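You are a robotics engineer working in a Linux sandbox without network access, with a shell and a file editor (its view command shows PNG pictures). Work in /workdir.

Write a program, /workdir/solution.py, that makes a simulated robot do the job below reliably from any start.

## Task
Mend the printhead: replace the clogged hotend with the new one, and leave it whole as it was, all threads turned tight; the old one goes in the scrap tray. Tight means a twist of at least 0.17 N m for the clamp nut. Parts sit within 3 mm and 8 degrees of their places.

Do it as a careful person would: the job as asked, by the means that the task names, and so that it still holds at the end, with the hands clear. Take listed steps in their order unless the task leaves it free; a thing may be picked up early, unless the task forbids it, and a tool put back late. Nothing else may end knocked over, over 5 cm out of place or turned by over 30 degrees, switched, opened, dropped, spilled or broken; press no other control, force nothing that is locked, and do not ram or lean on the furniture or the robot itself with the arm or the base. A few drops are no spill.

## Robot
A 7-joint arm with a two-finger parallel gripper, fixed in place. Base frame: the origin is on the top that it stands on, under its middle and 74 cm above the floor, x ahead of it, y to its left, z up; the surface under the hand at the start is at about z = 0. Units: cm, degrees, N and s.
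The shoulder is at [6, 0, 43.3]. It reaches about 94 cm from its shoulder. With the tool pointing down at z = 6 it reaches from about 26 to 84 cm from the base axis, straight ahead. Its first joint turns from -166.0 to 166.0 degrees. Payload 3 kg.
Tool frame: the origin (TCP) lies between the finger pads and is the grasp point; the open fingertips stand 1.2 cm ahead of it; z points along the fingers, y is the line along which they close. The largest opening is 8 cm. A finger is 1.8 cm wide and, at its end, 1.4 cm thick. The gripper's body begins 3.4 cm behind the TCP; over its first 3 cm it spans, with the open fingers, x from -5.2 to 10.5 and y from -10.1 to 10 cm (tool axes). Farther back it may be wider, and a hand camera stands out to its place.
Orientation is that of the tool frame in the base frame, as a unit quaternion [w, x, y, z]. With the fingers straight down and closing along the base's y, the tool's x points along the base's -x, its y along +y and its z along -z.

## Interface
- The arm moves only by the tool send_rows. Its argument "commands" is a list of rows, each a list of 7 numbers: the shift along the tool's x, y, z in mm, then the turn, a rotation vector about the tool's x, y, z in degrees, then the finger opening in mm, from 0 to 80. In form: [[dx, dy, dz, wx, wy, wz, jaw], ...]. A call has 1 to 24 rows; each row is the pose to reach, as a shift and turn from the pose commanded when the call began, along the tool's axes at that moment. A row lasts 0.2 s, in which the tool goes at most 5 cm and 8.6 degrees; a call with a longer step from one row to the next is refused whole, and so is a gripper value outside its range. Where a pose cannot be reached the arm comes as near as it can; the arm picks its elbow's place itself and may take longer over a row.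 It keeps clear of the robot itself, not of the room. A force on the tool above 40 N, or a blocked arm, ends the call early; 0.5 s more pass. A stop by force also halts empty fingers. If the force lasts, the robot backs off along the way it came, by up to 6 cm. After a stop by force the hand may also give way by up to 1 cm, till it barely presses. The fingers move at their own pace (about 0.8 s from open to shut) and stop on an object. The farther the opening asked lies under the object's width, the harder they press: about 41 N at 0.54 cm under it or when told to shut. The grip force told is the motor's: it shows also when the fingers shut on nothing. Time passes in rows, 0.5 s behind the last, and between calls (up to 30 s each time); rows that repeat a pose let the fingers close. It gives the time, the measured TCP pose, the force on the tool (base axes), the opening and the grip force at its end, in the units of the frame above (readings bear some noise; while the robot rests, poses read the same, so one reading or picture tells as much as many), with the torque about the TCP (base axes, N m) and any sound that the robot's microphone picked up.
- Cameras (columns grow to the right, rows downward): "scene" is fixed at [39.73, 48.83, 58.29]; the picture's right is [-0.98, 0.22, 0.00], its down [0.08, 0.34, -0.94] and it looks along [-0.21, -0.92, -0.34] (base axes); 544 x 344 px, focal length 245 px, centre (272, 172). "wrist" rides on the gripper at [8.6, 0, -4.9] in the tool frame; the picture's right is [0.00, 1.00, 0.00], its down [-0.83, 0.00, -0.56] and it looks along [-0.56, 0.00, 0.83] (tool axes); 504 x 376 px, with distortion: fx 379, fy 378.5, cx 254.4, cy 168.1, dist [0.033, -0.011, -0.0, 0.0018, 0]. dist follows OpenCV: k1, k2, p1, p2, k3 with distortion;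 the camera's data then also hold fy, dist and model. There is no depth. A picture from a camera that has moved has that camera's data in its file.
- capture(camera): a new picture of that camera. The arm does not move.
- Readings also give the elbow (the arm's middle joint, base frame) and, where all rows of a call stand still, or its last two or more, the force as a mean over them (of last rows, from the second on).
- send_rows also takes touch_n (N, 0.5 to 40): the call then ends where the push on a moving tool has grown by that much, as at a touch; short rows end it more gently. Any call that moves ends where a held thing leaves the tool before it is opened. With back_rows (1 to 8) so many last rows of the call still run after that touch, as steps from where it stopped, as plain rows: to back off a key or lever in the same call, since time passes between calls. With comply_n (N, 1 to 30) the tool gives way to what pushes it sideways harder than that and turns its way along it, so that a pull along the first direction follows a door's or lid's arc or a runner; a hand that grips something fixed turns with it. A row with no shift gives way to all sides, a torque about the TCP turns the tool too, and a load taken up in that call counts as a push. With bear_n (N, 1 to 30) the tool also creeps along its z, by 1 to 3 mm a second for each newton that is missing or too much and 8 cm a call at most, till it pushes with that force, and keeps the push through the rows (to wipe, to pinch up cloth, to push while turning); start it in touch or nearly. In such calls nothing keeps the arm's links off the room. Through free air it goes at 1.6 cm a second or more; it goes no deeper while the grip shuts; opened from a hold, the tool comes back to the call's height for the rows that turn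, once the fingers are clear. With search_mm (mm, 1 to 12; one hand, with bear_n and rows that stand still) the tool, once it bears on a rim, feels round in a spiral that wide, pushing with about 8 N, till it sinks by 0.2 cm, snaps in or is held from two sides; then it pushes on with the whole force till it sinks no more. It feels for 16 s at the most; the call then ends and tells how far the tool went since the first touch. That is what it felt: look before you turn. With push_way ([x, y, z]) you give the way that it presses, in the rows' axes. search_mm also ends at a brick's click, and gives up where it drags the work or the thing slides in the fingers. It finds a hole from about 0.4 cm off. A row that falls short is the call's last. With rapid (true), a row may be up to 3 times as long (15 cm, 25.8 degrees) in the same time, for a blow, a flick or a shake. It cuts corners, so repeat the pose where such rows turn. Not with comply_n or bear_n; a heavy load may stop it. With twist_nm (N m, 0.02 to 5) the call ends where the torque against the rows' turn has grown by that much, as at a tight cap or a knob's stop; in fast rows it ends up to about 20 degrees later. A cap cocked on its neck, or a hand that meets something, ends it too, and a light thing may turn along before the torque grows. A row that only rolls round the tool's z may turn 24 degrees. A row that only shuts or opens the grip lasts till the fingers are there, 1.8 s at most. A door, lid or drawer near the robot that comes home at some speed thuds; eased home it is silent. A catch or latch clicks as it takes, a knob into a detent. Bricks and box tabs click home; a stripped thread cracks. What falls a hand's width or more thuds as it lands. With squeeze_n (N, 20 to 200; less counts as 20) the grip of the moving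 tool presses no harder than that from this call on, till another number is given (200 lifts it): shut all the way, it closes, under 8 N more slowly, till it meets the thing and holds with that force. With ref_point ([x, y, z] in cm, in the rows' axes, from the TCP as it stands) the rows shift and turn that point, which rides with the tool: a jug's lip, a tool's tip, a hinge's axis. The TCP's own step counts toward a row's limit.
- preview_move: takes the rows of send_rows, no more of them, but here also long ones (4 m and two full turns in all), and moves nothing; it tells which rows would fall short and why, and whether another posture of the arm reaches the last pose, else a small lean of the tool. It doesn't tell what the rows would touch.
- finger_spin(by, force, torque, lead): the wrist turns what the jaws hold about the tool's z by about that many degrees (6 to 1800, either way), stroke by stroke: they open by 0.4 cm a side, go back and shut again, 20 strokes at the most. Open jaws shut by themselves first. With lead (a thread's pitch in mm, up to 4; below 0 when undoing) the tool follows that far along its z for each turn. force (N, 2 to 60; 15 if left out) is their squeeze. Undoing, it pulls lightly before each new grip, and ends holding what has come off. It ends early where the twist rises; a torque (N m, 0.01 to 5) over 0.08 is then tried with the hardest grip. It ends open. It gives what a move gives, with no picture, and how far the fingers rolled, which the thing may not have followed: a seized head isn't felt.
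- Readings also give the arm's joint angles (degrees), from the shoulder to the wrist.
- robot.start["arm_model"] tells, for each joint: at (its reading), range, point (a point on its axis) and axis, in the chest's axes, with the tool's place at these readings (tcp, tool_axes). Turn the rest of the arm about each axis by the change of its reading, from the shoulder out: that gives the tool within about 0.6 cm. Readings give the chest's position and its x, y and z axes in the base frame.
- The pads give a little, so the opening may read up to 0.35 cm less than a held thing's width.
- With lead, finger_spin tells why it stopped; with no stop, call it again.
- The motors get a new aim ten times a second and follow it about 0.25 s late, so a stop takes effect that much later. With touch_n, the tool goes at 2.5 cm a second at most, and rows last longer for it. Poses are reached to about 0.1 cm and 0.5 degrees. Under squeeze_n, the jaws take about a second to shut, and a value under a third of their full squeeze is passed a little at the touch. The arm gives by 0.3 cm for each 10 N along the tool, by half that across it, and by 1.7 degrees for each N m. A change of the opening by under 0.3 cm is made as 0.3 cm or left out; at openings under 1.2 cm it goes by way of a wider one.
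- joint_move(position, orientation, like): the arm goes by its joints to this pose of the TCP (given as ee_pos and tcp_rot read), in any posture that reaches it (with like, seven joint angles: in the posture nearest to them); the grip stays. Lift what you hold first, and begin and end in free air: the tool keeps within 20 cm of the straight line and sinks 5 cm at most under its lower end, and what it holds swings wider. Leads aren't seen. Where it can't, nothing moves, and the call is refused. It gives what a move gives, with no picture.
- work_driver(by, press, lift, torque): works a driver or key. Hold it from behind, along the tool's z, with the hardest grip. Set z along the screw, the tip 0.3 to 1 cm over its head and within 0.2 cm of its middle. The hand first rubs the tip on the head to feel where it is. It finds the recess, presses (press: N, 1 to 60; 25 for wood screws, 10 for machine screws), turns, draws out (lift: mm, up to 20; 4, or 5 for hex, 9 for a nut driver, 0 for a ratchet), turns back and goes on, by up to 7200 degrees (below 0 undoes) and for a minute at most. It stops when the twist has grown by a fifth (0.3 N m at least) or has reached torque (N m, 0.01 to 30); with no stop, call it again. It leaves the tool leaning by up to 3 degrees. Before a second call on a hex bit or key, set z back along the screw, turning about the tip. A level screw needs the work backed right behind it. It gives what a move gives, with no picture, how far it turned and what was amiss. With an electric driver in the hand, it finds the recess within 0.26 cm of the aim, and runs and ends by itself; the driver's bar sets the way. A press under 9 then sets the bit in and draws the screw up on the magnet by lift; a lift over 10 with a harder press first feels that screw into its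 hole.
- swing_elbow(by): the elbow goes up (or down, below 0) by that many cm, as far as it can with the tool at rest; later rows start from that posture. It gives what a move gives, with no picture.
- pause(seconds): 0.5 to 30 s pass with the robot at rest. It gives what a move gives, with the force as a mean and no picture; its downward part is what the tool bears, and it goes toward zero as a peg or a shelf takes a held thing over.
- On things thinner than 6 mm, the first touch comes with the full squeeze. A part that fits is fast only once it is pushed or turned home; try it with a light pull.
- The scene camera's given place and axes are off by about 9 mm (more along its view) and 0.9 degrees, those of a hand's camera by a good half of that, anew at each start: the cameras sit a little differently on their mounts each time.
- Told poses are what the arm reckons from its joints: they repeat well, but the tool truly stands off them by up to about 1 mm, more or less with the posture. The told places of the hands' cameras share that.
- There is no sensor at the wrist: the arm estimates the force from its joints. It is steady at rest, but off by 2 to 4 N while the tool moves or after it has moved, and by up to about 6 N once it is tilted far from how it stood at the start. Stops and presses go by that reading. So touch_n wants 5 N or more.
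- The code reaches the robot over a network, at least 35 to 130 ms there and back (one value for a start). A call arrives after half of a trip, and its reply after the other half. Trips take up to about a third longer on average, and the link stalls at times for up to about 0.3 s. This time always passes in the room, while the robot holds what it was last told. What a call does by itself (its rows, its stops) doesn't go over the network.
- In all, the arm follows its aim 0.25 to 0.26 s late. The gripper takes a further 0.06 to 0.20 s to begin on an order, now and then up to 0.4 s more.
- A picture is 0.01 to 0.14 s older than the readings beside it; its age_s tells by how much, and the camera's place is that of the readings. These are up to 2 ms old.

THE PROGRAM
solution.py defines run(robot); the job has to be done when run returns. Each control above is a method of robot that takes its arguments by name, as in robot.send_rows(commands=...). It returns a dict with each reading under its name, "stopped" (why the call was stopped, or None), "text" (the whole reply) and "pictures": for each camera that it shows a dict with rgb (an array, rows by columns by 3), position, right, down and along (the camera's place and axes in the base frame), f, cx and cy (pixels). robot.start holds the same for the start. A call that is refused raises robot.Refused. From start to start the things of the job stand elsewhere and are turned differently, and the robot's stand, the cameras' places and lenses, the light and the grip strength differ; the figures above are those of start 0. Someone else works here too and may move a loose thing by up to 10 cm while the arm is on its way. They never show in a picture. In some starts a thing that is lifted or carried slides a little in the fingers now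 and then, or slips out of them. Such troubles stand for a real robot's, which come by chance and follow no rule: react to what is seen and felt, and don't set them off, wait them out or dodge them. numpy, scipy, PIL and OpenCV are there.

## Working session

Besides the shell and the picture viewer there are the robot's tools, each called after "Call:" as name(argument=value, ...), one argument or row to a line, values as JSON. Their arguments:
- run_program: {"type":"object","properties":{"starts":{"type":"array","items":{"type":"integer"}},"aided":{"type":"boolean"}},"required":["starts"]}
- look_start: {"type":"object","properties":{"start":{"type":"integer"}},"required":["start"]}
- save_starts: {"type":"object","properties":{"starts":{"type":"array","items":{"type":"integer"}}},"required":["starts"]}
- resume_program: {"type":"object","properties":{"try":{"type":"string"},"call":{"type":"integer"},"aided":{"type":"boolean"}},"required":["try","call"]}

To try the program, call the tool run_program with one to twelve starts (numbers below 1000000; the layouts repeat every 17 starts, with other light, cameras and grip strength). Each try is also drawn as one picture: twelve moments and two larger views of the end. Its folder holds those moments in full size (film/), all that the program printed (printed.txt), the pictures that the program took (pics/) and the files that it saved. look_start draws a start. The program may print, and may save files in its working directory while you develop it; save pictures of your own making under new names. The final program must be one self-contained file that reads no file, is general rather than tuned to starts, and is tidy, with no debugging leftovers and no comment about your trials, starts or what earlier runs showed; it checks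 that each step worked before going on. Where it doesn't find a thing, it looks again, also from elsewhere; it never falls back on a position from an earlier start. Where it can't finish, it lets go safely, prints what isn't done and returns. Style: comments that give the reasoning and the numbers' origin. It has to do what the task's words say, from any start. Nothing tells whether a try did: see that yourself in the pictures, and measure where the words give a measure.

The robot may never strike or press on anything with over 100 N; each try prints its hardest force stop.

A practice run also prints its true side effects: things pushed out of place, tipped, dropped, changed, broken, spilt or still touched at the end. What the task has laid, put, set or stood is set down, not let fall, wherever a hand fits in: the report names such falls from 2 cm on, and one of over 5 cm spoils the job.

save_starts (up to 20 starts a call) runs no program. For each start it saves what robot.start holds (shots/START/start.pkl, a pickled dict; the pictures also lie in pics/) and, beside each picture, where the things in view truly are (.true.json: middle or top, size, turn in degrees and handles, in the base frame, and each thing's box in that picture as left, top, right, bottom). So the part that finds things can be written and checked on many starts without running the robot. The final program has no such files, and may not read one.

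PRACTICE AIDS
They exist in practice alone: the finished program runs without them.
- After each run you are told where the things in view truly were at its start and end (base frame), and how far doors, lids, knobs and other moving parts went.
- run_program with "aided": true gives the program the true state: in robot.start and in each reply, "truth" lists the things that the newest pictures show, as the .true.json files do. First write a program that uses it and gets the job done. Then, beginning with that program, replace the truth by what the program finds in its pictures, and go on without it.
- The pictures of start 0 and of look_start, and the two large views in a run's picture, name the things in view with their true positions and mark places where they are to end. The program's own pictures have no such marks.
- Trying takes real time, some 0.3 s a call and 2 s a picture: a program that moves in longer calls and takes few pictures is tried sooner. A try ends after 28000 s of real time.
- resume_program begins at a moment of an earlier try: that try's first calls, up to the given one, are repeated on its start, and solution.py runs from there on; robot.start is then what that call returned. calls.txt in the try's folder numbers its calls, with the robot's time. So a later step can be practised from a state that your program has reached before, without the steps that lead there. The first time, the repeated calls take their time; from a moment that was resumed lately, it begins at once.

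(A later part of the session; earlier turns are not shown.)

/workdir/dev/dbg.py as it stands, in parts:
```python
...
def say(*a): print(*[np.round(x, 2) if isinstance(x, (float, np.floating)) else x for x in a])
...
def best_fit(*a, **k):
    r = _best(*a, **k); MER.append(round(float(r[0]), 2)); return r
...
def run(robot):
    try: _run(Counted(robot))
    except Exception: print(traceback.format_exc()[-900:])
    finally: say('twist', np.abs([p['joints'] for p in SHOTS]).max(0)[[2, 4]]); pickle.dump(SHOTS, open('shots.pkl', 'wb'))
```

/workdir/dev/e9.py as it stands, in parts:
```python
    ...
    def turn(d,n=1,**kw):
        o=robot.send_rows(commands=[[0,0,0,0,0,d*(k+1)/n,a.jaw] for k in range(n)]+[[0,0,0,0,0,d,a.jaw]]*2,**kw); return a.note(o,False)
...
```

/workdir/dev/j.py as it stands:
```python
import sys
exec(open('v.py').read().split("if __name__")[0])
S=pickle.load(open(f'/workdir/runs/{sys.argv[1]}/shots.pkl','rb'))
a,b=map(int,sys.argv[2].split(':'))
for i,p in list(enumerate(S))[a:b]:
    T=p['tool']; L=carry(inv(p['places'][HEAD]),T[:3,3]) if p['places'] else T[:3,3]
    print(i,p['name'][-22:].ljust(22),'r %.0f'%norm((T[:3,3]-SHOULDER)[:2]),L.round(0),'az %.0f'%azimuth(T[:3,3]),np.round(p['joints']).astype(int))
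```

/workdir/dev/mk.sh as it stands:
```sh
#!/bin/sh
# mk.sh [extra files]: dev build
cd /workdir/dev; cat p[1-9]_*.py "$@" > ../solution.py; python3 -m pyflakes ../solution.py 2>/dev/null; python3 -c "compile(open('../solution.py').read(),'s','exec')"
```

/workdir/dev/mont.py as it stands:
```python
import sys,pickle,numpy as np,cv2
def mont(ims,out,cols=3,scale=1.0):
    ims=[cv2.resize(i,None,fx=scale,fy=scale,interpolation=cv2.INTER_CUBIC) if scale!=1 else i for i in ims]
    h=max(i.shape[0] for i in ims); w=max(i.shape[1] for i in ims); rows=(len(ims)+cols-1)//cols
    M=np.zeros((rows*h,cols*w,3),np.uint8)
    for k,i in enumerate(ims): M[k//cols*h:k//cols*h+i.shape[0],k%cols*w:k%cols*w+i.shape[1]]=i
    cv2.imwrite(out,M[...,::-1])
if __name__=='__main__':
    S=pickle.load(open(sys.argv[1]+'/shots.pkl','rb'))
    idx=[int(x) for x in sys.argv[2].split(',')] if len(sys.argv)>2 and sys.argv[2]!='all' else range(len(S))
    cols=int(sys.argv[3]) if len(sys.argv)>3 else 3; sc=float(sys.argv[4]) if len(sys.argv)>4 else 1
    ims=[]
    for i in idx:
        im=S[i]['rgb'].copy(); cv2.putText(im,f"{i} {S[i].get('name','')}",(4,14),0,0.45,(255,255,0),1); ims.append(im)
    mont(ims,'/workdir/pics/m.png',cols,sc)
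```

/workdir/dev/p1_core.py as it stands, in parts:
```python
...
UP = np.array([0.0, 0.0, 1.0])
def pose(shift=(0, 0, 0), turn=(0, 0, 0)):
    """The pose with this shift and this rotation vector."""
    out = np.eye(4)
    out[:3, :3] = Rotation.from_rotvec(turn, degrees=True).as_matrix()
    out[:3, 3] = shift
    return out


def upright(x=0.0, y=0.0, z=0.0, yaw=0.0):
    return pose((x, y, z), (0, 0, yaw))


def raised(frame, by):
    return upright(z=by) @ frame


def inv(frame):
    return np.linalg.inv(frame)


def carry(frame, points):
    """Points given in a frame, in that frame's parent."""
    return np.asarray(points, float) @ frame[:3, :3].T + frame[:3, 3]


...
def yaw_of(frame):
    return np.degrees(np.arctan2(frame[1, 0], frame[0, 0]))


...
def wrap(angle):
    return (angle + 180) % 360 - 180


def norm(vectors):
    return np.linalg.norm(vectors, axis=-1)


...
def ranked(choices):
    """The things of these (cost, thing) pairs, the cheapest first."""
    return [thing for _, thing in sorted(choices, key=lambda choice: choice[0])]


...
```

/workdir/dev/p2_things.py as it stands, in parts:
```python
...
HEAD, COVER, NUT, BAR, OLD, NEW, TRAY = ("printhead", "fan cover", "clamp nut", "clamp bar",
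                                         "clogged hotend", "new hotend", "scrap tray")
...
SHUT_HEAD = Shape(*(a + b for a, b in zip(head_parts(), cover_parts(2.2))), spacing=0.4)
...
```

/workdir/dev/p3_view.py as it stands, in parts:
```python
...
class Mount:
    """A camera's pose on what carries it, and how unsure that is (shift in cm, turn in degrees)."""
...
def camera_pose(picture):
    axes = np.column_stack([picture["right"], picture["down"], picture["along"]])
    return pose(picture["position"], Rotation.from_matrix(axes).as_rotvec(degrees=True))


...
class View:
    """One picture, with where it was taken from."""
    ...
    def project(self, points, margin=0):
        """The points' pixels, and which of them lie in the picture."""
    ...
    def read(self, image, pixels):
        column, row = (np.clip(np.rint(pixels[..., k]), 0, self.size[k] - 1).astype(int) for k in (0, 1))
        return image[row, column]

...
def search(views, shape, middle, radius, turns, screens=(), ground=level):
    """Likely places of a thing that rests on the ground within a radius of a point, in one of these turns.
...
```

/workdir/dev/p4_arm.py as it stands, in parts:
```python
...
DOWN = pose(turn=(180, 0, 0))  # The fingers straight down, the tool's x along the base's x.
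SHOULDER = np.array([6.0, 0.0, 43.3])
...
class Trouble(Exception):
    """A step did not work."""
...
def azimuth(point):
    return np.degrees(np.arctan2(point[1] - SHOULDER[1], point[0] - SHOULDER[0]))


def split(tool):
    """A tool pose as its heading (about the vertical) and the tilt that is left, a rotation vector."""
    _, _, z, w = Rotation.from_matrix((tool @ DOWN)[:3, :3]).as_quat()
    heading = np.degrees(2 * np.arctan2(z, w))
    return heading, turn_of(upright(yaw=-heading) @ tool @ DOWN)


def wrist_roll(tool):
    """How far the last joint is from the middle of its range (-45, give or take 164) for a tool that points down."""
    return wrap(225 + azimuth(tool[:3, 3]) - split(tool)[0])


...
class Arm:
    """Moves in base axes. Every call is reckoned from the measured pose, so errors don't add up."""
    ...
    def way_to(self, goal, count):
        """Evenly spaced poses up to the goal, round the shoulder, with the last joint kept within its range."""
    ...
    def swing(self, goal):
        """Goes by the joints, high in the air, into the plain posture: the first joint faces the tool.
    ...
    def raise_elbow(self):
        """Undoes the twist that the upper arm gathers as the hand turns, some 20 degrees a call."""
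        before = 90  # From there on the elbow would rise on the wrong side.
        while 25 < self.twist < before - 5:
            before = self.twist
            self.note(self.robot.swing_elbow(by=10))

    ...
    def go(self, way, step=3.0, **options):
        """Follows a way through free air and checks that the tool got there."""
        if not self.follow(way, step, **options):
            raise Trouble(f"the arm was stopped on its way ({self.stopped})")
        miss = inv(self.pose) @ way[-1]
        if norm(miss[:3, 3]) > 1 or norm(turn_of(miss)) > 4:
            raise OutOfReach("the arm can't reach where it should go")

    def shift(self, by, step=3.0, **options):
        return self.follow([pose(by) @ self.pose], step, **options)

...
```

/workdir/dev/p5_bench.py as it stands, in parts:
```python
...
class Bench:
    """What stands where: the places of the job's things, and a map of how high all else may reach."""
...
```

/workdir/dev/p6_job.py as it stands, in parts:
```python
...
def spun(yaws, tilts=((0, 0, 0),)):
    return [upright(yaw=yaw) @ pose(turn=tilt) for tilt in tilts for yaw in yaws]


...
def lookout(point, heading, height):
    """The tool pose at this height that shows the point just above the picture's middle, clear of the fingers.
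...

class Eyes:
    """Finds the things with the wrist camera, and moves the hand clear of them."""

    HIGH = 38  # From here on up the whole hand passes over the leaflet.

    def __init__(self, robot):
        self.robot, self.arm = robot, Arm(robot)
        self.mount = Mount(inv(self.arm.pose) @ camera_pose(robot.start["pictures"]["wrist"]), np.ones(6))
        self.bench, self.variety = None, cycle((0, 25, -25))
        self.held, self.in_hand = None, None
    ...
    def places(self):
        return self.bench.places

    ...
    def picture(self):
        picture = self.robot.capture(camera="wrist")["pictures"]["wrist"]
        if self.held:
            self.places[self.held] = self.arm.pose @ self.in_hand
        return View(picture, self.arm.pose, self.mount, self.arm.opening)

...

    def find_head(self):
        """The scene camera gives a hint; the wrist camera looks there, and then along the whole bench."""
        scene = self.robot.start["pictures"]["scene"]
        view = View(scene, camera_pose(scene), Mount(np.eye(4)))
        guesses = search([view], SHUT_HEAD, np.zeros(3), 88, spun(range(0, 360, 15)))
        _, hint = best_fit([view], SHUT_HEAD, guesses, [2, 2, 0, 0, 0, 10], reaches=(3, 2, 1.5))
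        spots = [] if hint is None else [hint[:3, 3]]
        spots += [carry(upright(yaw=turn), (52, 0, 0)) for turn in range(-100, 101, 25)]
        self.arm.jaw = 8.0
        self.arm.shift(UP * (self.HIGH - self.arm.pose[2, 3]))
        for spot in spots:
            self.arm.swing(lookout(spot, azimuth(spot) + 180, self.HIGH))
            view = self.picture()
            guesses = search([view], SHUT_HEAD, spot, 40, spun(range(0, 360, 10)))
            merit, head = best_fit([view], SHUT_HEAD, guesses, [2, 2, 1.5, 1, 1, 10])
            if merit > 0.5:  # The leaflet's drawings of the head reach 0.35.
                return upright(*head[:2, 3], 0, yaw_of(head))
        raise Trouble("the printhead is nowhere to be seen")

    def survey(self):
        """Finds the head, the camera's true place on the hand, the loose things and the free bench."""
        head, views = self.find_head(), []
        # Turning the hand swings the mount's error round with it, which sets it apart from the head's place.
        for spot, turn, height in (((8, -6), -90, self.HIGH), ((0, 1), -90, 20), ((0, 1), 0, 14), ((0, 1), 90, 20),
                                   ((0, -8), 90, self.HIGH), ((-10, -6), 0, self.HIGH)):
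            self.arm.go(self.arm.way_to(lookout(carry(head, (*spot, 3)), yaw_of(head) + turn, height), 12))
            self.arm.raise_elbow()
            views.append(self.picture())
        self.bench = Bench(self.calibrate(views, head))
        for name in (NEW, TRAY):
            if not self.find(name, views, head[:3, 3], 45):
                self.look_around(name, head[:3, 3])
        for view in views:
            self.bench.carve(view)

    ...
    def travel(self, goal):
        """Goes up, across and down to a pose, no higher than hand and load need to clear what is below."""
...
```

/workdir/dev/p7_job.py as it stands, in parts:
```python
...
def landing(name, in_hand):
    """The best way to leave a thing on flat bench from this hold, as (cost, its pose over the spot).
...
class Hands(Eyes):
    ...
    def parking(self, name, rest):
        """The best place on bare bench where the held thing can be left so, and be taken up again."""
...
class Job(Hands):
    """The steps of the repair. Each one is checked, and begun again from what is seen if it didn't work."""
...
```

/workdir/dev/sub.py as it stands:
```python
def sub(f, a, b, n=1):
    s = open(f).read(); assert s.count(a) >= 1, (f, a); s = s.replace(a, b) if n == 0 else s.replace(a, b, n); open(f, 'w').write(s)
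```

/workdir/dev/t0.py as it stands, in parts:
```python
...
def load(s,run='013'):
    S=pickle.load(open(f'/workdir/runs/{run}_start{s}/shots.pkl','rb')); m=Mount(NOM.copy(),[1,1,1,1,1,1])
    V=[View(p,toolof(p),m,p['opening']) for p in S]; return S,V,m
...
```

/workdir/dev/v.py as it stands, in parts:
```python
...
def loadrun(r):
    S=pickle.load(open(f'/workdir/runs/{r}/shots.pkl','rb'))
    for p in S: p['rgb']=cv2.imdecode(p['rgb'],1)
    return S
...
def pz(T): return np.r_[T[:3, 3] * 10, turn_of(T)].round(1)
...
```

```bash
cd /workdir/dev && python3 - <<'EOF'
from sub import sub
s = open('p6_job.py').read()
a = s.index('    def find_head(self):'); b = s.index('    def survey(self):')
s = s[:a] + '''    def hints(self):
        """Likely spots for the head: as the scene camera shows it, then, for that may be blocked, as the hand's does.

        The room is still unknown, so the hand only turns where it started, and once more nearer to the shoulder.
        """
        def spots(views):
            found = (head_in(view, np.zeros(3), 88, [2, 2, 0, 0, 0, 10], (3, 2, 1.5)) for view in views)
            return ranked((-merit, head[:3, 3]) for merit, head in found if merit > 0.3)

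        def turned(spot, turn):
            with suppress(OutOfReach):
                self.arm.go(self.arm.way_to(upright(*spot, azimuth(spot) + 180 + turn) @ DOWN, 12))
            self.arm.raise_elbow()
            return self.picture()

        scene, start = self.robot.start["pictures"]["scene"], self.arm.pose[:3, 3]
        yield from spots([View(scene, camera_pose(scene), Mount(np.eye(4)))])
        for spot in (start, carry(upright(*SHOULDER[:2], self.HIGH, azimuth(start)), (34, 0, 0))):
            yield from spots([turned(spot, turn) for turn in range(-100, 101, 50)])

    def find_head(self):
        """The head's rough place, from a look at each hint in turn."""
        self.arm.jaw = 8.0
        self.arm.shift(UP * (self.HIGH - self.arm.pose[2, 3]))
        for spot in self.hints():
            with suppress(OutOfReach):
                self.arm.swing(lookout(spot, azimuth(spot) + 180, self.HIGH))
            merit, head = head_in(self.picture(), spot, 40, [2, 2, 1.5, 1, 1, 10], (8, 5, 3, 2, 1.5))
            if merit > 0.5:  # The leaflet's drawings of the head reach 0.35.
                return upright(*head[:2, 3], 0, yaw_of(head))
        raise Trouble("the printhead is nowhere to be seen")

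''' + s[b:]
s = s.replace('''class Eyes:
''', '''def head_in(view, middle, radius, doubt, reaches):
    """The (merit, place) of what looks most like the head with its cover on."""
    guesses = search([view], SHUT_HEAD, middle, radius, spun(range(0, 360, 10)))
    return best_fit([view], SHUT_HEAD, guesses, doubt, reaches=reaches)


class Eyes:
''')
open('p6_job.py', 'w').write(s)
EOF
cat > blind.py <<'EOF'

# ======================= practice only: a blind scene camera, survey only
_head_in = head_in
def head_in(view, middle, radius, *a):
    r = _head_in(view, middle, radius, *a); say(' head', radius, r[0], None if r[1] is None else r[1][:2, 3].round(0)); return r
def _run(robot):
    robot.start['pictures']['scene']['rgb'] = robot.start['pictures']['scene']['rgb'] * 0
    job = Job(robot); job.survey()
EOF
sed -i "s/finally: say('twist', np.abs(\[p\['joints'\] for p in SHOTS\]).max(0)\[\[2, 4\]\]);/finally: SHOTS and say('twist', np.abs([p['joints'] for p in SHOTS]).max(0)[[2, 4]]);/" dbg.py; grep -n "finally: SHOTS" dbg.py | cut -c1-60; ./mk.sh dbg.py blind.py
```

```text
85:    finally: SHOTS and say('twist', np.abs([p['joints'] f
```

Call:
run_program(
  starts=[127,206,216,203],
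  aided=true,
)

```text
start 127: the program ran to its end; ended at 54 s after 22 calls; force stops 0; side effects: none; picture: runs/036_start127/film.png
truly, at the start (base frame, cm): new hotend middle [28.2, -31.0, 1.1], turned 155.0 degrees; fan cover middle [50.0, -22.0, 5.1], turned 180.0 degrees; scrap tray top [79.0, -24.0, 0.4], turned 180.0 degrees
truly, at the end (base frame, cm): new hotend middle [28.2, -31.0, 1.1], turned 155.0 degrees; fan cover middle [50.0, -22.0, 5.1], turned 180.0 degrees; scrap tray top [79.0, -24.0, 0.4], turned 180.0 degrees
 head 88 0.0 None
 head 88 0.13 [ 68. -44.]
 head 88 0.14 [ 68. -50.]
 head 88 0.13 [48.  0.]
 head 88 0.14 [33. 67.]
 head 88 0.14 [-1. 45.]
 head 88 0.12 [ 15. -47.]
 head 88 0.13 [ 64. -43.]
 head 88 0.12 [49. 43.]
 head 88 0.17 [24. 68.]
 head 88 0.11 [53. 49.]
Traceback (most recent call last):
  File "solution.py", line 1902, in run
    try: _run(Counted(robot))
         ~~~~^^^^^^^^^^^^^^^^
  File "solution.py", line 1912, in _run
    job = Job(robot); job.survey()
                      ~~~~~~~~~~^^
  File "solution.py", line 1849, in g
    r = f(self, *a, **k)
  File "solution.py", line 1092, in survey
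    head, views = self.find_head(), []
                  ~~~~~~~~~~~~~~^^
  File "solution.py", line 1088, in find_head
    raise Trouble("the printhead is nowhere to be seen")
<run_path>.Trouble: the printhead is nowhere to be seen

twist [20.2 13.9]

start 206: the program ran to its end; ended at 60 s after 33 calls; force stops 0; side effects: none; picture: runs/036_start206/film.png
truly, at the start (base frame, cm): new hotend middle [25.3, 31.4, 1.1], turned -117.0 degrees; fan cover middle [40.3, 37.5, 5.1], turned -135.0 degrees; clogged hotend middle [39.1, 38.7, 3.3], turned -135.0 degrees; scrap tray top [62.2, 56.6, 0.4], turned -135.0 degrees; test cube middle [36.1, -14.8, 1.3], turned -115.0 degrees; test cube middle [29.7, -17.0, 1.3], turned -70.0 degrees; printhead leaflet middle [66.4, 25.1, 13.3], turned -124.0 degrees; printed pot middle [25.5, -26.9, 3.5], turned -135.0 degrees
truly, at the end (base frame, cm): fan cover middle [40.3, 37.5, 5.1], turned -135.0 degrees; clogged hotend middle [39.1, 38.7, 3.3], turned -135.0 degrees; scrap tray top [62.2, 56.6, 0.4], turned -135.0 degrees
 head 88 0.0 None
 head 88 0.21 [  1. -51.]
 head 88 0.1 [60. 16.]
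 head 88 0.14 [68. 32.]
 head 88 0.54 [40. 37.]
 head 88 0.58 [40. 37.]
 head 40 0.79 [40. 38.]
survey [40.3  37.48] -134.78 new [14.9 -6.3  0.  17.8] tray [-28.7   2.1   0.  179.9]
twist [34.  24.6]

start 216: the program ran to its end; ended at 61 s after 29 calls; force stops 0; side effects: none; picture: runs/036_start216/film.png
truly, at the start (base frame, cm): new hotend middle [3.2, -33.1, 1.1], turned 125.0 degrees; fan cover middle [9.2, -47.4, 5.1], turned 135.0 degrees; clogged hotend middle [10.4, -46.2, 3.3], turned 135.0 degrees; scrap tray top [28.3, -69.3, 0.4], turned 135.0 degrees; test cube middle [-43.1, -43.1, 1.3], turned 155.0 degrees; test cube middle [-45.3, -36.8, 1.3], turned -160.0 degrees; printed pot middle [-55.2, -32.5, 3.5], turned 135.0 degrees; printhead leaflet middle [-1.8, -72.7, 13.3], turned 151.0 degrees
truly, at the end (base frame, cm): new hotend middle [3.2, -33.1, 1.1], turned 125.0 degrees; fan cover middle [9.2, -47.4, 5.1], turned 135.0 degrees; clogged hotend middle [10.4, -46.2, 3.3], turned 135.0 degrees; scrap tray top [28.3, -69.3, 0.4], turned 135.0 degrees; printhead leaflet middle [-1.8, -72.7, 13.3], turned 151.0 degrees
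 head 88 0.0 None
 head 88 0.18 [-77. -12.]
 head 88 0.57 [-84.  -6.]
 head 88 0.12 [-12. -62.]
 head 88 0.21 [  7. -75.]
 head 88 0.58 [  9. -48.]
 head 40 0.7 [  9. -47.]
survey [  9.19 -47.34] 135.18 new [ 14.4  -5.9   0.  -10.3] tray [-28.7   2.1   0.   -0. ]
twist [28.4 26.9]

start 203: the program ran to its end; ended at 47 s after 27 calls; force stops 0; side effects: none; picture: runs/036_start203/film.png
truly, at the start (base frame, cm): new hotend middle [49.5, 9.4, 1.1], turned -159.0 degrees; fan cover middle [61.5, 16.3, 5.1], turned -135.0 degrees; clogged hotend middle [60.4, 17.4, 3.3], turned -135.0 degrees; scrap tray top [83.4, 35.4, 0.4], turned -135.0 degrees
truly, at the end (base frame, cm): new hotend middle [49.5, 9.4, 1.1], turned -159.0 degrees; fan cover middle [61.5, 16.3, 5.1], turned -135.0 degrees; clogged hotend middle [60.4, 17.4, 3.3], turned -135.0 degrees; scrap tray top [83.4, 35.4, 0.4], turned -135.0 degrees; printhead leaflet middle [82.1, 1.6, 13.3], turned -147.0 degrees
 head 88 0.0 None
 head 88 0.56 [62. 15.]
 head 88 0.17 [65. 17.]
 head 88 0.0 None
 head 88 0.0 None
 head 88 0.0 None
 head 40 0.77 [61. 16.]
survey [61.56 16.3 ] -134.7 new [ 13.4  -3.7   0.  -24.4] tray [ -28.6    2.1    0.  -179.7]
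twist [21.2 25.5]
```

```bash
cd /workdir/dev && cat v.py; python3 v.py 036_start127:0,1,2,5,6 036_start216:1 3 1 raw
```

```text
"""v.py run idx,list [cols] [scale] [raw]: pictures of a dev run with the believed places drawn in"""
import pickle,glob,time,sys
for f in sorted(glob.glob('/workdir/dev/p[1-7]_*.py')): exec(open(f).read())
from mont import mont
np.set_printoptions(precision=2,suppress=True,linewidth=200)
def loadrun(r):
    S=pickle.load(open(f'/workdir/runs/{r}/shots.pkl','rb'))
    for p in S: p['rgb']=cv2.imdecode(p['rgb'],1)
    return S
def viewof(S,i): return View(S[i],S[i]['tool'],Mount(S[-1]['mount']),S[i]['opening'])
def overlay(p,v,items,sc=1.5):
    im=cv2.resize(p['rgb'],None,fx=sc,fy=sc,interpolation=cv2.INTER_CUBIC)
    for k,(sh,T) in enumerate(items):
        i=v.edges_of(sh,T,items[:k]+items[k+1:])
        for u in v.project(carry(T,sh.points[i]))[0]: cv2.circle(im,tuple(np.round(((u+.5)*sc-.5)*4).astype(int)),2,(0,255,0),-1,cv2.LINE_AA,2)
    return im
def pz(T): return np.r_[T[:3, 3] * 10, turn_of(T)].round(1)
if __name__=='__main__':
    ims=[]; sc=float(sys.argv[3]) if len(sys.argv)>3 else 1
    for spec in sys.argv[1].split('+'):
        r,idx=spec.split(':'); S=loadrun(r)
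        for i in map(int,idx.split(',')):
            p=S[i]; items=[] if len(sys.argv)>4 or not p['places'] else [(SHAPES[n],T) for n,T in p['places'].items()]
            im=overlay(p,viewof(S,i),items,sc); cv2.putText(im,f"{r[-2:]} #{i} {p['name']}",(4,14),0,0.45,(255,255,0),1); ims.append(im)
    mont(ims,'/workdir/pics/m.png',int(sys.argv[2]) if len(sys.argv)>2 else 3)Traceback (most recent call last):
  File "/workdir/dev/v.py", line 25, in <module>
    mont(ims,'/workdir/pics/m.png',int(sys.argv[2]) if len(sys.argv)>2 else 3)
                                   ~~~^^^^^^^^^^^^^
ValueError: invalid literal for int() with base 10: '036_start216:1'
```

View /workdir/pics/m.png

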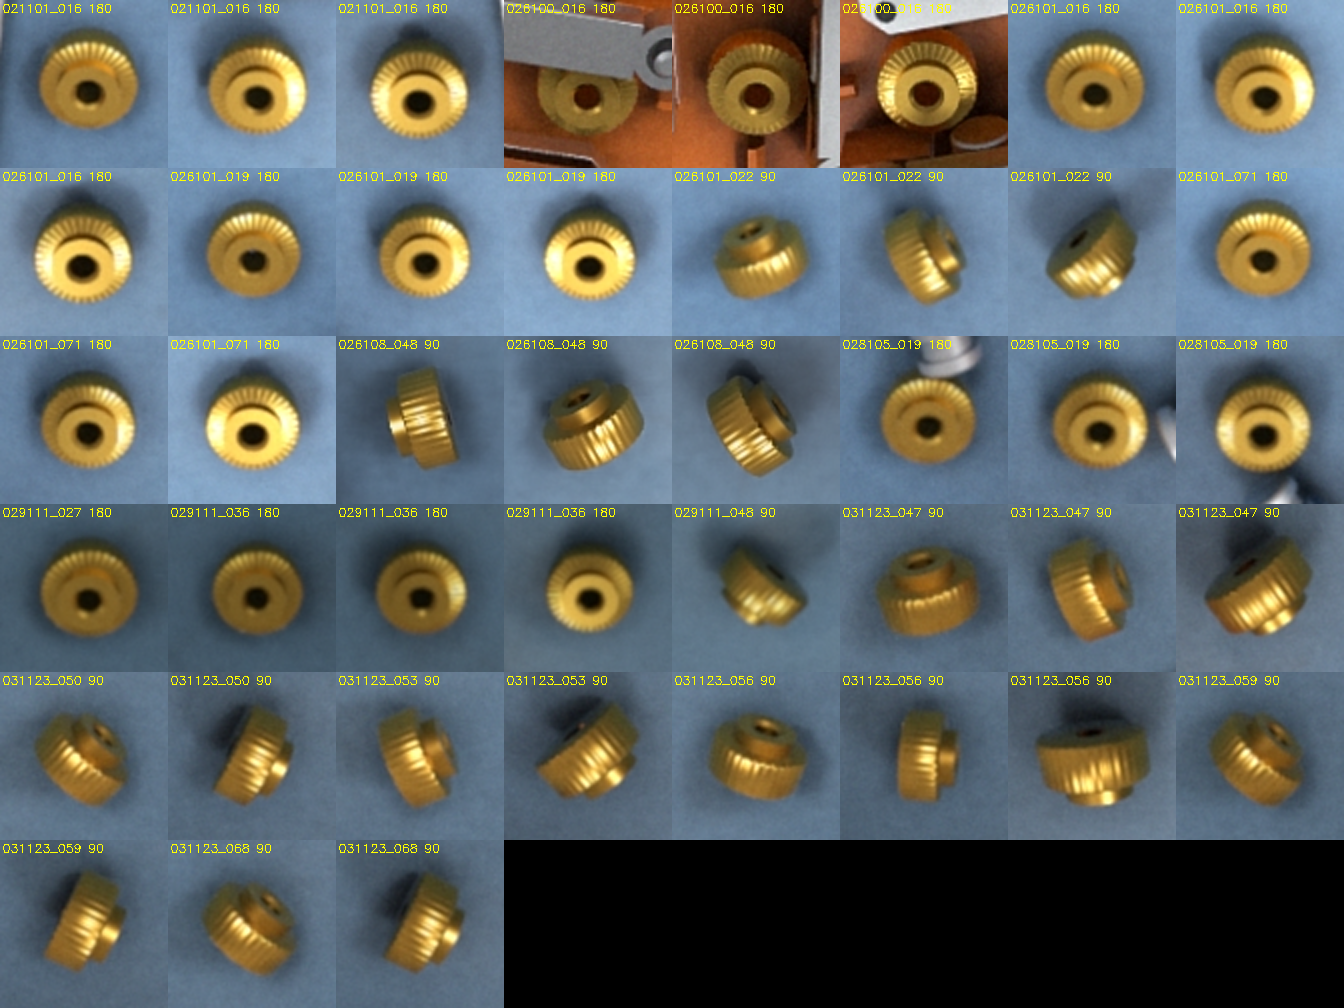

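```bash
cd /workdir/dev && python3 v.py 036_start127:0,1,2,5,6+036_start216:1 3 0.9 raw
```

```text
(no output)
```

View /workdir/pics/m.png

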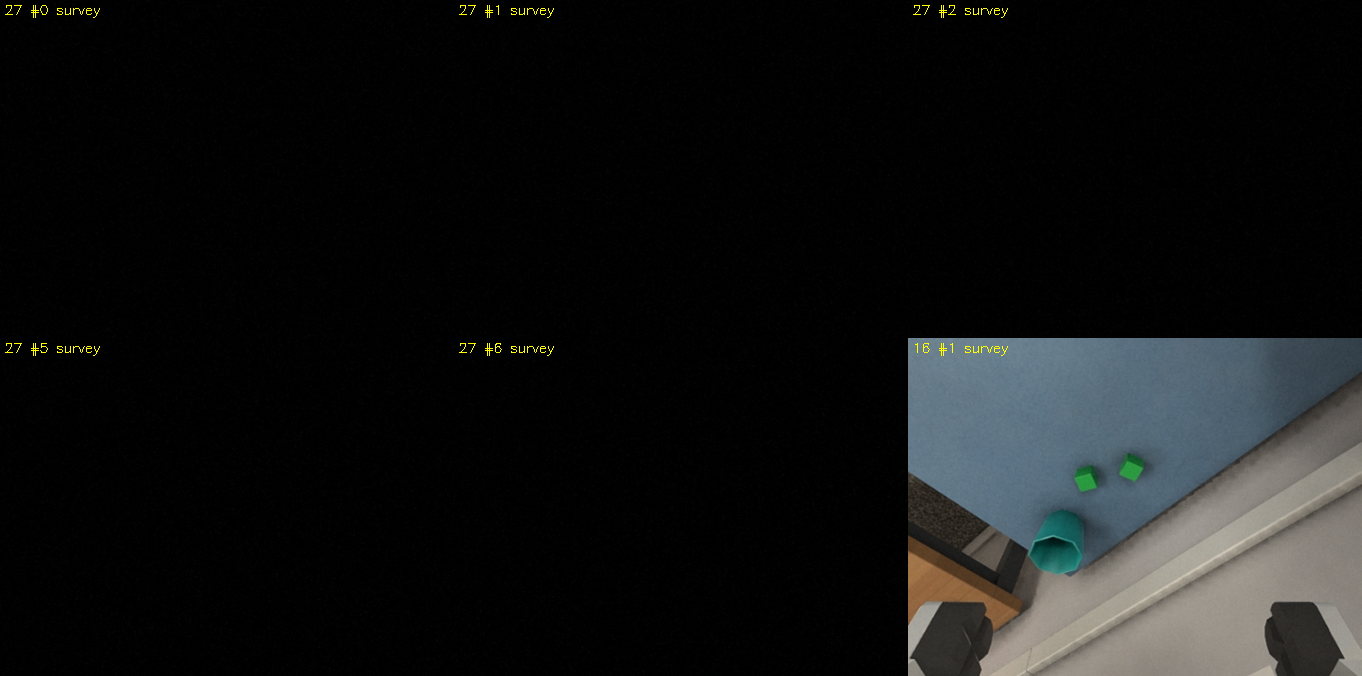

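```bash
cd /workdir/dev && python3 - <<'EOF'
import pickle, cv2, numpy as np
from mont import mont
st = pickle.load(open('/workdir/shots/127/start.pkl','rb'))
S = pickle.load(open('/workdir/runs/036_start127/shots.pkl','rb'))
ims = [st['pictures']['scene']['rgb'], st['pictures']['wrist']['rgb']] + [cv2.imdecode(S[i]['rgb'],1) for i in (0,1,5,6)]
out=[]
for im in ims:
    print(im.mean((0,1)), im.std(), im.max())
    g = cv2.GaussianBlur(im.astype(np.float32),(0,0),3)
    g = (g-g.min())/(g.max()-g.min())*255
    out.append(cv2.resize(g.astype(np.uint8),(450,336)))
mont(out,'/workdir/pics/m.png',3)
print({k:v for k,v in st.items() if k in ('text',)})
EOF
ls /workdir/runs/036_start127 /workdir/runs/036_start127/film
```

```text
[0.28773726 0.28549825 0.28462722] 0.508707039843678 3
[0.81172957 0.80634182 0.80890113] 1.2157073642894445 9
[0.8110594  0.80856341 0.8135976 ] 1.2207795456683312 9
[0.80163479 0.80582468 0.80467958] 1.2121205104341684 10
[0.79757156 0.79425236 0.79888023] 1.207446790061112 10
[0.80415189 0.80363475 0.80089602] 1.2111431580222822 9
{'text': 't: 0.0\nee_pos: [47.28, 10.81, 32.7]\ntcp_rot: [0.0, 0.0, 1.0, 0.0]\ncontact_force: [0.0, 0.0, 0.0]\nmoment: [0.0, 0.01, 0.0]\nopening: 8.0\nfinger_force: 0.2\njoint angles: [12.8, -11.7, 1.9, 148.8, 0.6, 42.9, 14.2]\nelbow: [7.59, 0.6, 75.91]\nchest position: [-0.0, 0.01, 43.32]\nchest axes: [[1.0, 0.0, 0.0], [0.0, 1.0, 0.0], [0.0, 0.0, 1.0]]'}
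/workdir/runs/036_start127:
calls.txt
film
film.png
pics
printed.txt
shots.pkl
solution.py

/workdir/runs/036_start127/film:
00_0s.png
01_8s.png
02_8s.png
03_14s.png
04_14s.png
05_37s.png
06_37s.png
07_44s.png
08_44s.png
09_50s.png
10_50s.png
11_54s.png
```

View /workdir/pics/m.png

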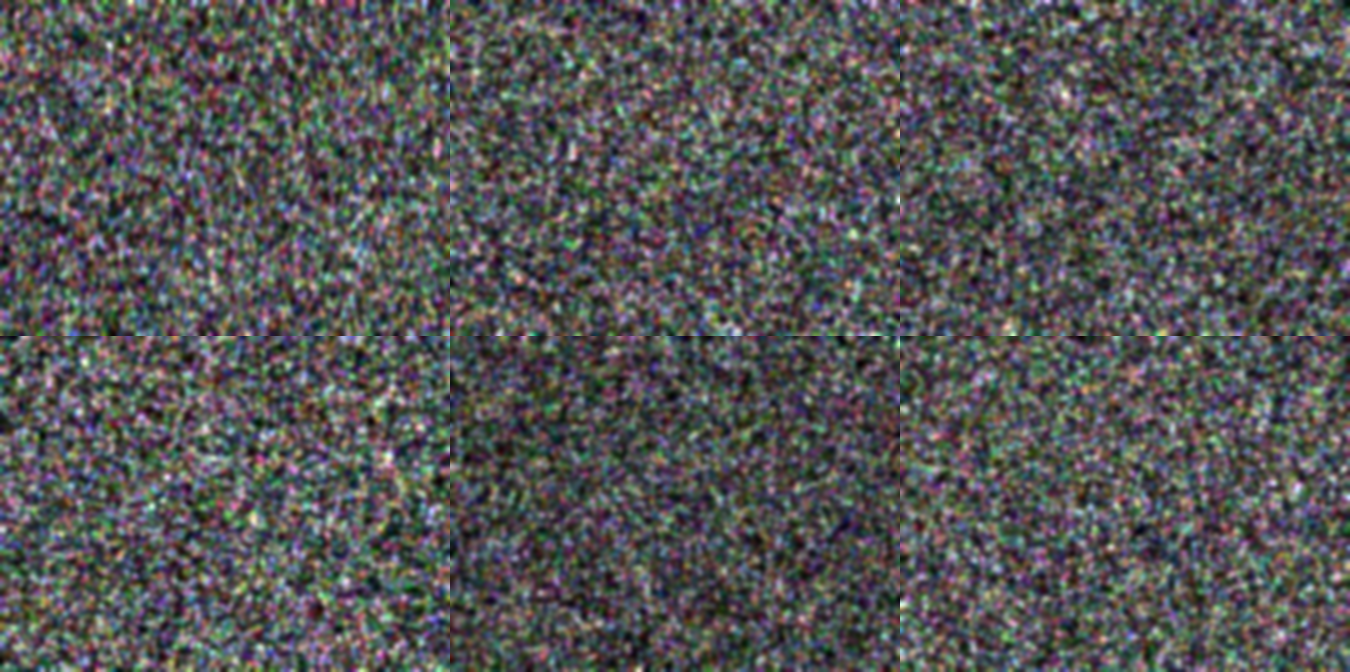

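View /workdir/runs/036_start127/film.png

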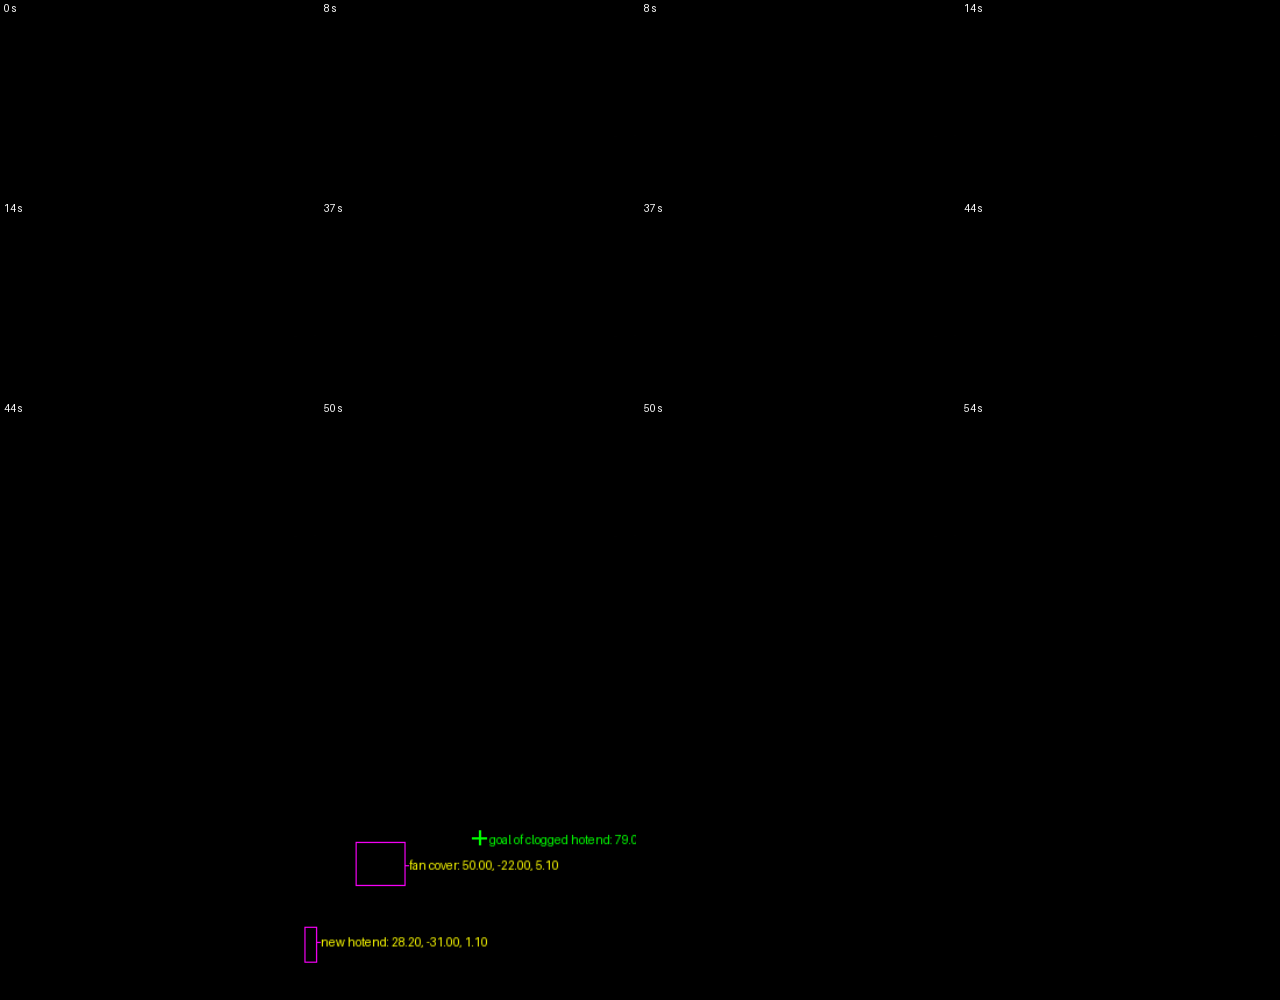

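```bash
cd /workdir/dev && python3 - <<'EOF'
from sub import sub
sub('p6_job.py', '''    """The (merit, place) of what looks most like the head with its cover on."""
    guesses = search([view], SHUT_HEAD, middle, radius, spun(range(0, 360, 10)))
    return best_fit([view], SHUT_HEAD, guesses, doubt, reaches=reaches)
''', '''    """The (merit, place) of what looks most like the shut head. A corner alone would match any furniture."""
    guesses = search([view], SHUT_HEAD, middle, radius, spun(range(0, 360, 10)))
    merit, place = best_fit([view], SHUT_HEAD, guesses, doubt, reaches=reaches)
    return merit and merit * view.project(carry(place, SHUT_HEAD.corners))[1].mean(), place
''')
sub('p6_job.py', 'head_in(view, np.zeros(3), 88,', 'head_in(view, np.zeros(3), 80,')
EOF
cat > hint.py <<'EOF'
import pickle, glob, json, sys, time
exec(''.join(open(f).read() for f in sorted(glob.glob('/workdir/dev/p[1-9]_*.py'))))
out=[]
for d in sorted(glob.glob('/workdir/shots/*'), key=lambda d: int(d.split('/')[-1])):
    st = pickle.load(open(d + '/start.pkl', 'rb'))
    things = json.load(open(glob.glob(d + '/pics/*scene.true.json')[0]))['things']
    scene = st['pictures']['scene']
    m, hint = head_in(View(scene, camera_pose(scene), Mount(np.eye(4))), np.zeros(3), 80, [2, 2, 0, 0, 0, 10], (3, 2, 1.5))
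    c = np.array([o for o in things if 'cover' in o['name']][0]['centre'][:2])
    out.append((d.split('/')[-1], round(float(m), 2), None if hint is None else round(float(norm(c - hint[:2, 3])))))
print(out)
EOF
python3 hint.py; ./mk.sh dbg.py slip.py
```

```text
[('0', 0.65, 1), ('1', 0.7, 2), ('2', 0.76, 1), ('3', 0.55, 1), ('4', 0.54, 0), ('5', 0.53, 2), ('6', 0.59, 2), ('7', 0.66, 1), ('8', 0.6, 1), ('9', 0.64, 1), ('10', 0.6, 2), ('11', 0.62, 6), ('12', 0.81, 2), ('13', 0.59, 1), ('14', 0.7, 1), ('15', 0.55, 1), ('16', 0.67, 2), ('127', 0.05, 88), ('200', 0.61, 0), ('201', 0.72, 2), ('202', 0.63, 2), ('203', 0.5, 2), ('204', 0.68, 2), ('205', 0.74, 2), ('206', 0.72, 1), ('207', 0.64, 2), ('208', 0.7, 1), ('209', 0.63, 2), ('210', 0.66, 2), ('211', 0.6, 2), ('212', 0.57, 1), ('213', 0.69, 2), ('214', 0.63, 0), ('215', 0.62, 2), ('216', 0.63, 2), ('217', 0.69, 1), ('218', 0.66, 1)]
```

Call:
run_program(
  starts=[124,125],
  aided=true,
)

```text
start 124: the program ran to its end; ended at 916 s after 266 calls; force stops 0; side effects: none; picture: runs/037_start124/film.png
truly, at the start (base frame, cm): new hotend middle [44.7, 3.7, 1.1], turned -161.0 degrees; fan cover middle [54.4, 16.3, 5.1], turned -135.0 degrees; clogged hotend middle [53.3, 17.4, 3.3], turned -135.0 degrees; scrap tray top [76.4, 35.4, 0.4], turned -135.0 degrees; printhead leaflet middle [73.5, -4.3, 13.3], turned -126.0 degrees; test cube middle [50.2, -36.1, 1.3], turned -115.0 degrees; test cube middle [43.8, -38.2, 1.3], turned -70.0 degrees
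truly, at the end (base frame, cm): new hotend middle [53.2, 17.4, 3.3], turned -133.0 degrees; fan cover middle [54.4, 16.3, 5.1], turned -135.0 degrees; clogged hotend middle [75.4, 34.7, 1.5], turned 71.0 degrees; scrap tray top [76.4, 35.4, 0.4], turned -135.0 degrees; printhead leaflet middle [73.5, -4.3, 13.3], turned -126.0 degrees; scrap tray middle [76.4, 35.4, 1.3], turned -135.0 degrees
plan ['remove:covf', 'install:barc']
survey [54.58 16.32] -134.98 new [ 15.8   2.    0.  -25.4] tray [ -28.7    2.2    0.  -179.9]
SLIP remove:covf at [-0.9 -6.  10. ] 
 INSPECT #11 c36 fan cover False 16 0.29 [-0.9 -6.   9.1] [-0. -0.  1.] TRUE [ -2.4 -28.5   2.9] tilt 0 vs 0
 INSPECT #15 c48 fan cover True 3 0.79 [ -2.5 -28.6   3. ] [-0.  0.  1.] ok
SLIP install:barc at [-3.6  0.3  8.4] 
 INSPECT #43 c172 clamp bar True 16 0.58 [-13.5  -5.1   0.8] [ 0. -1. -0.] TRUE [-13.3  -5.2   0.5] tilt 0 vs 90
 INSPECT #46 c178 clamp bar True 2 0.54 [-13.4  -5.1   0.5] [-0.  0.  1.] ok
 there #60 c236 fan cover True [0.55] [ -1.9 -27.9   0.    0.3]
The new hotend is in, the clamp is tight, the cover is on and the old hotend lies in the tray.
twist [40.4 67. ]

start 125: the program ran to its end; ended at 472 s after 98 calls; force stops 0; side effects: head nut on the floor; picture: runs/037_start125/film.png
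truly, at the start (base frame, cm): new hotend middle [37.2, 5.8, 1.1], turned -117.0 degrees; fan cover middle [54.4, 16.3, 5.1], turned -135.0 degrees; clogged hotend middle [53.3, 17.4, 3.3], turned -135.0 degrees; scrap tray top [76.4, 35.4, 0.4], turned -135.0 degrees; printhead leaflet middle [65.6, -3.8, 13.3], turned -140.0 degrees
truly, at the end (base frame, cm): new hotend middle [37.2, 5.8, 1.1], turned -117.0 degrees; clamp bar middle [55.2, 15.6, 4.6], turned -135.0 degrees; fan cover middle [40.4, 30.5, 2.9], turned -105.0 degrees; clogged hotend middle [53.3, 17.4, 3.3], turned -135.0 degrees; scrap tray top [76.4, 35.4, 0.4], turned -135.0 degrees
plan ['remove:nutc', 'install:nutc']
survey [54.41 16.25] -135.03 new [19.6 -4.8  0.  17.9] tray [-28.7   2.2   0.  179.9]
SLIP remove:nutc at [ 6.4 -0.1 23.6] thud
 INSPECT #15 c60 clamp nut False 16 0.08 [ 6.3 -0.1 22.8] [ 0. -0.  1.] 
Stopped, because the clamp nut is nowhere to be seen. Not done: take out the clamp nut; take out the clamp bar; take out the clogged hotend; put in the new hotend; put in the clamp bar; put in the clamp nut; put in the fan cover.
twist [92.2 68.1]
```

```bash
cd /workdir/dev && sed -n 44,56p ../runs/037_start125/calls.txt | cut -c1-260; cat oth.py; python3 j.py 037_start125 6:14
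```

```text
44 250.4 s capture
45 252.1 s send_rows
46 253.3 s preview_move
47 253.4 s preview_move
48 256.8 s send_rows
49 258.0 s pause
50 259.3 s send_rows
51 260.1 s send_rows
52 262.5 s send_rows
53 268.3 s send_rows
54 271.9 s send_rows
55 271.9 s capture
56 277.0 s send_rows
import sys
exec(open('v.py').read().split("if __name__")[0])
ims=[]
for r in sys.argv[1:]:
    S=pickle.load(open(f'/workdir/runs/{r}/shots.pkl','rb')); H=[p for p in S if p['places']][0]['places'][HEAD]
    O=pickle.load(open(f'/workdir/runs/{r}/others.pkl','rb'))
    x,y=np.meshgrid(np.arange(45,-45,-.2),np.arange(-40,45,.2)); P=carry(H,np.dstack([x,y,0*x]))
    c=np.clip(P[...,:2]-(H[:2,3]-55),0,109).astype(int); im=cv2.applyColorMap(np.uint8(O[c[...,1],c[...,0]]*8),cv2.COLORMAP_JET)[...,::-1].copy()
    for k in range(0,450,50): im[:,25+k if 25+k<450 else 0]//=2; im[k if k<425 else 0]//=2
    ims.append(im[::-1,::-1].copy())
mont(ims,'/workdir/pics/m.png',3)
6 survey                 r 47 [49. 19. 38.] az 24 [  9  -9  14 137   3  52 -23]
7 emove:covf/seated:covf r 53 [-2. -0. 14.] az 19 [ 12  28   7 130  -8  22 -20]
8 ove:covf/close_on:covf r 51 [0. 0. 6.] az 19 [ 14  39   3 129 -11  12 -18]
9 :covf/park/locate:covf r 46 [  0. -20.  16.] az 41 [ 24  19  15 144 -14  18 -23]
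10 emove:nutc/seated:nutc r 51 [ 1.  1. 14.] az 17 [ 10  26   6 134  -8  20 -22]
11 ove:nutc/close_on:nutc r 49 [3. 1. 7.] az 16 [ 12  37   3 133 -10  10 -21]
12 /unscrew/close_on:nutc r 49 [3. 1. 8.] az 16 [ -30   46   38  128  -66   29 -193]
13 c/recover/inspect:nutc r 42 [ 7. -5. 24.] az 20 [-67 -52  92 146  68  58   9]
```

```bash
cd /workdir/dev && python3 oth.py 037_start125 037_start124 && cat > sim1.py <<'EOF'
import sys
exec(open('v.py').read().split("if __name__")[0])
r, i = sys.argv[1], int(sys.argv[2])
S = loadrun(r); p = S[i]
j = Job.__new__(Job); j.bench = Bench([q for q in S if q['places']][0]['places'][HEAD]); j.bench.places = dict(p['places'])
j.bench.others = pickle.load(open(f'/workdir/runs/{r}/others.pkl', 'rb'))
a = j.arm = Arm.__new__(Arm); a.pose = raised(p['tool'], 0.8); a.roll = p['joints'][6] + 45; a.jaw = 0; a.opening = p['opening']
a.can_reach = lambda t: True
j.held, j.in_hand = p['held'], p['in_hand']; H = j.places[HEAD]
def go(way, **k):
    for t in way: print(carry(inv(H), t[:3, 3]).round(1), round(wrap(split(t)[0] - yaw_of(H))), round(wrist_roll(t)))
a.go = go
print('now', carry(inv(H), a.pose[:3, 3]), wrap(split(a.pose)[0] - yaw_of(H)), wrist_roll(a.pose), a.roll)
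place = j.parking(j.held, landing(j.held, j.in_hand)[1]); print(pz(inv(H) @ place))
j.travel(raised(place @ inv(j.in_hand), 2.5))
EOF
python3 sim1.py 037_start125 12
```

```text
now [2.6  0.94 8.42] -149.76448214562993 165.96374361332948 -148.3
[120.1 -20.    0.1   0.2  -0.6  30. ]
[ 2.6  0.9 10.6] -150 166
[ 3.2  0.8 12.6] -161 177
[ 3.8  0.6 14.6] -172 -173
[ 4.3  0.5 16.6] 177 -162
[ 4.9  0.3 18.6] 167 -151
[ 5.5  0.1 20.6] 156 -140
[ 6.1 -0.  22.6] 145 -130
[ 6.6 -0.2 24.6] 134 -119
[ 7.2 -0.4 24.6] 123 -108
[ 7.8 -0.6 24.6] 112 -97
[ 8.3 -0.7 24.6] 101 -87
[ 8.9 -0.9 23.6] 90 -76
[ 9.5 -1.1 21.6] 79 -65
[10.  -1.3 19.6] 68 -54
[10.6 -1.5 17.6] 57 -43
[11.2 -1.7 15.6] 46 -33
[11.7 -1.9 13.6] 35 -22
[12.  -2.  12.6] 30 -17
[12.  -2.   3.9] 30 -17
```

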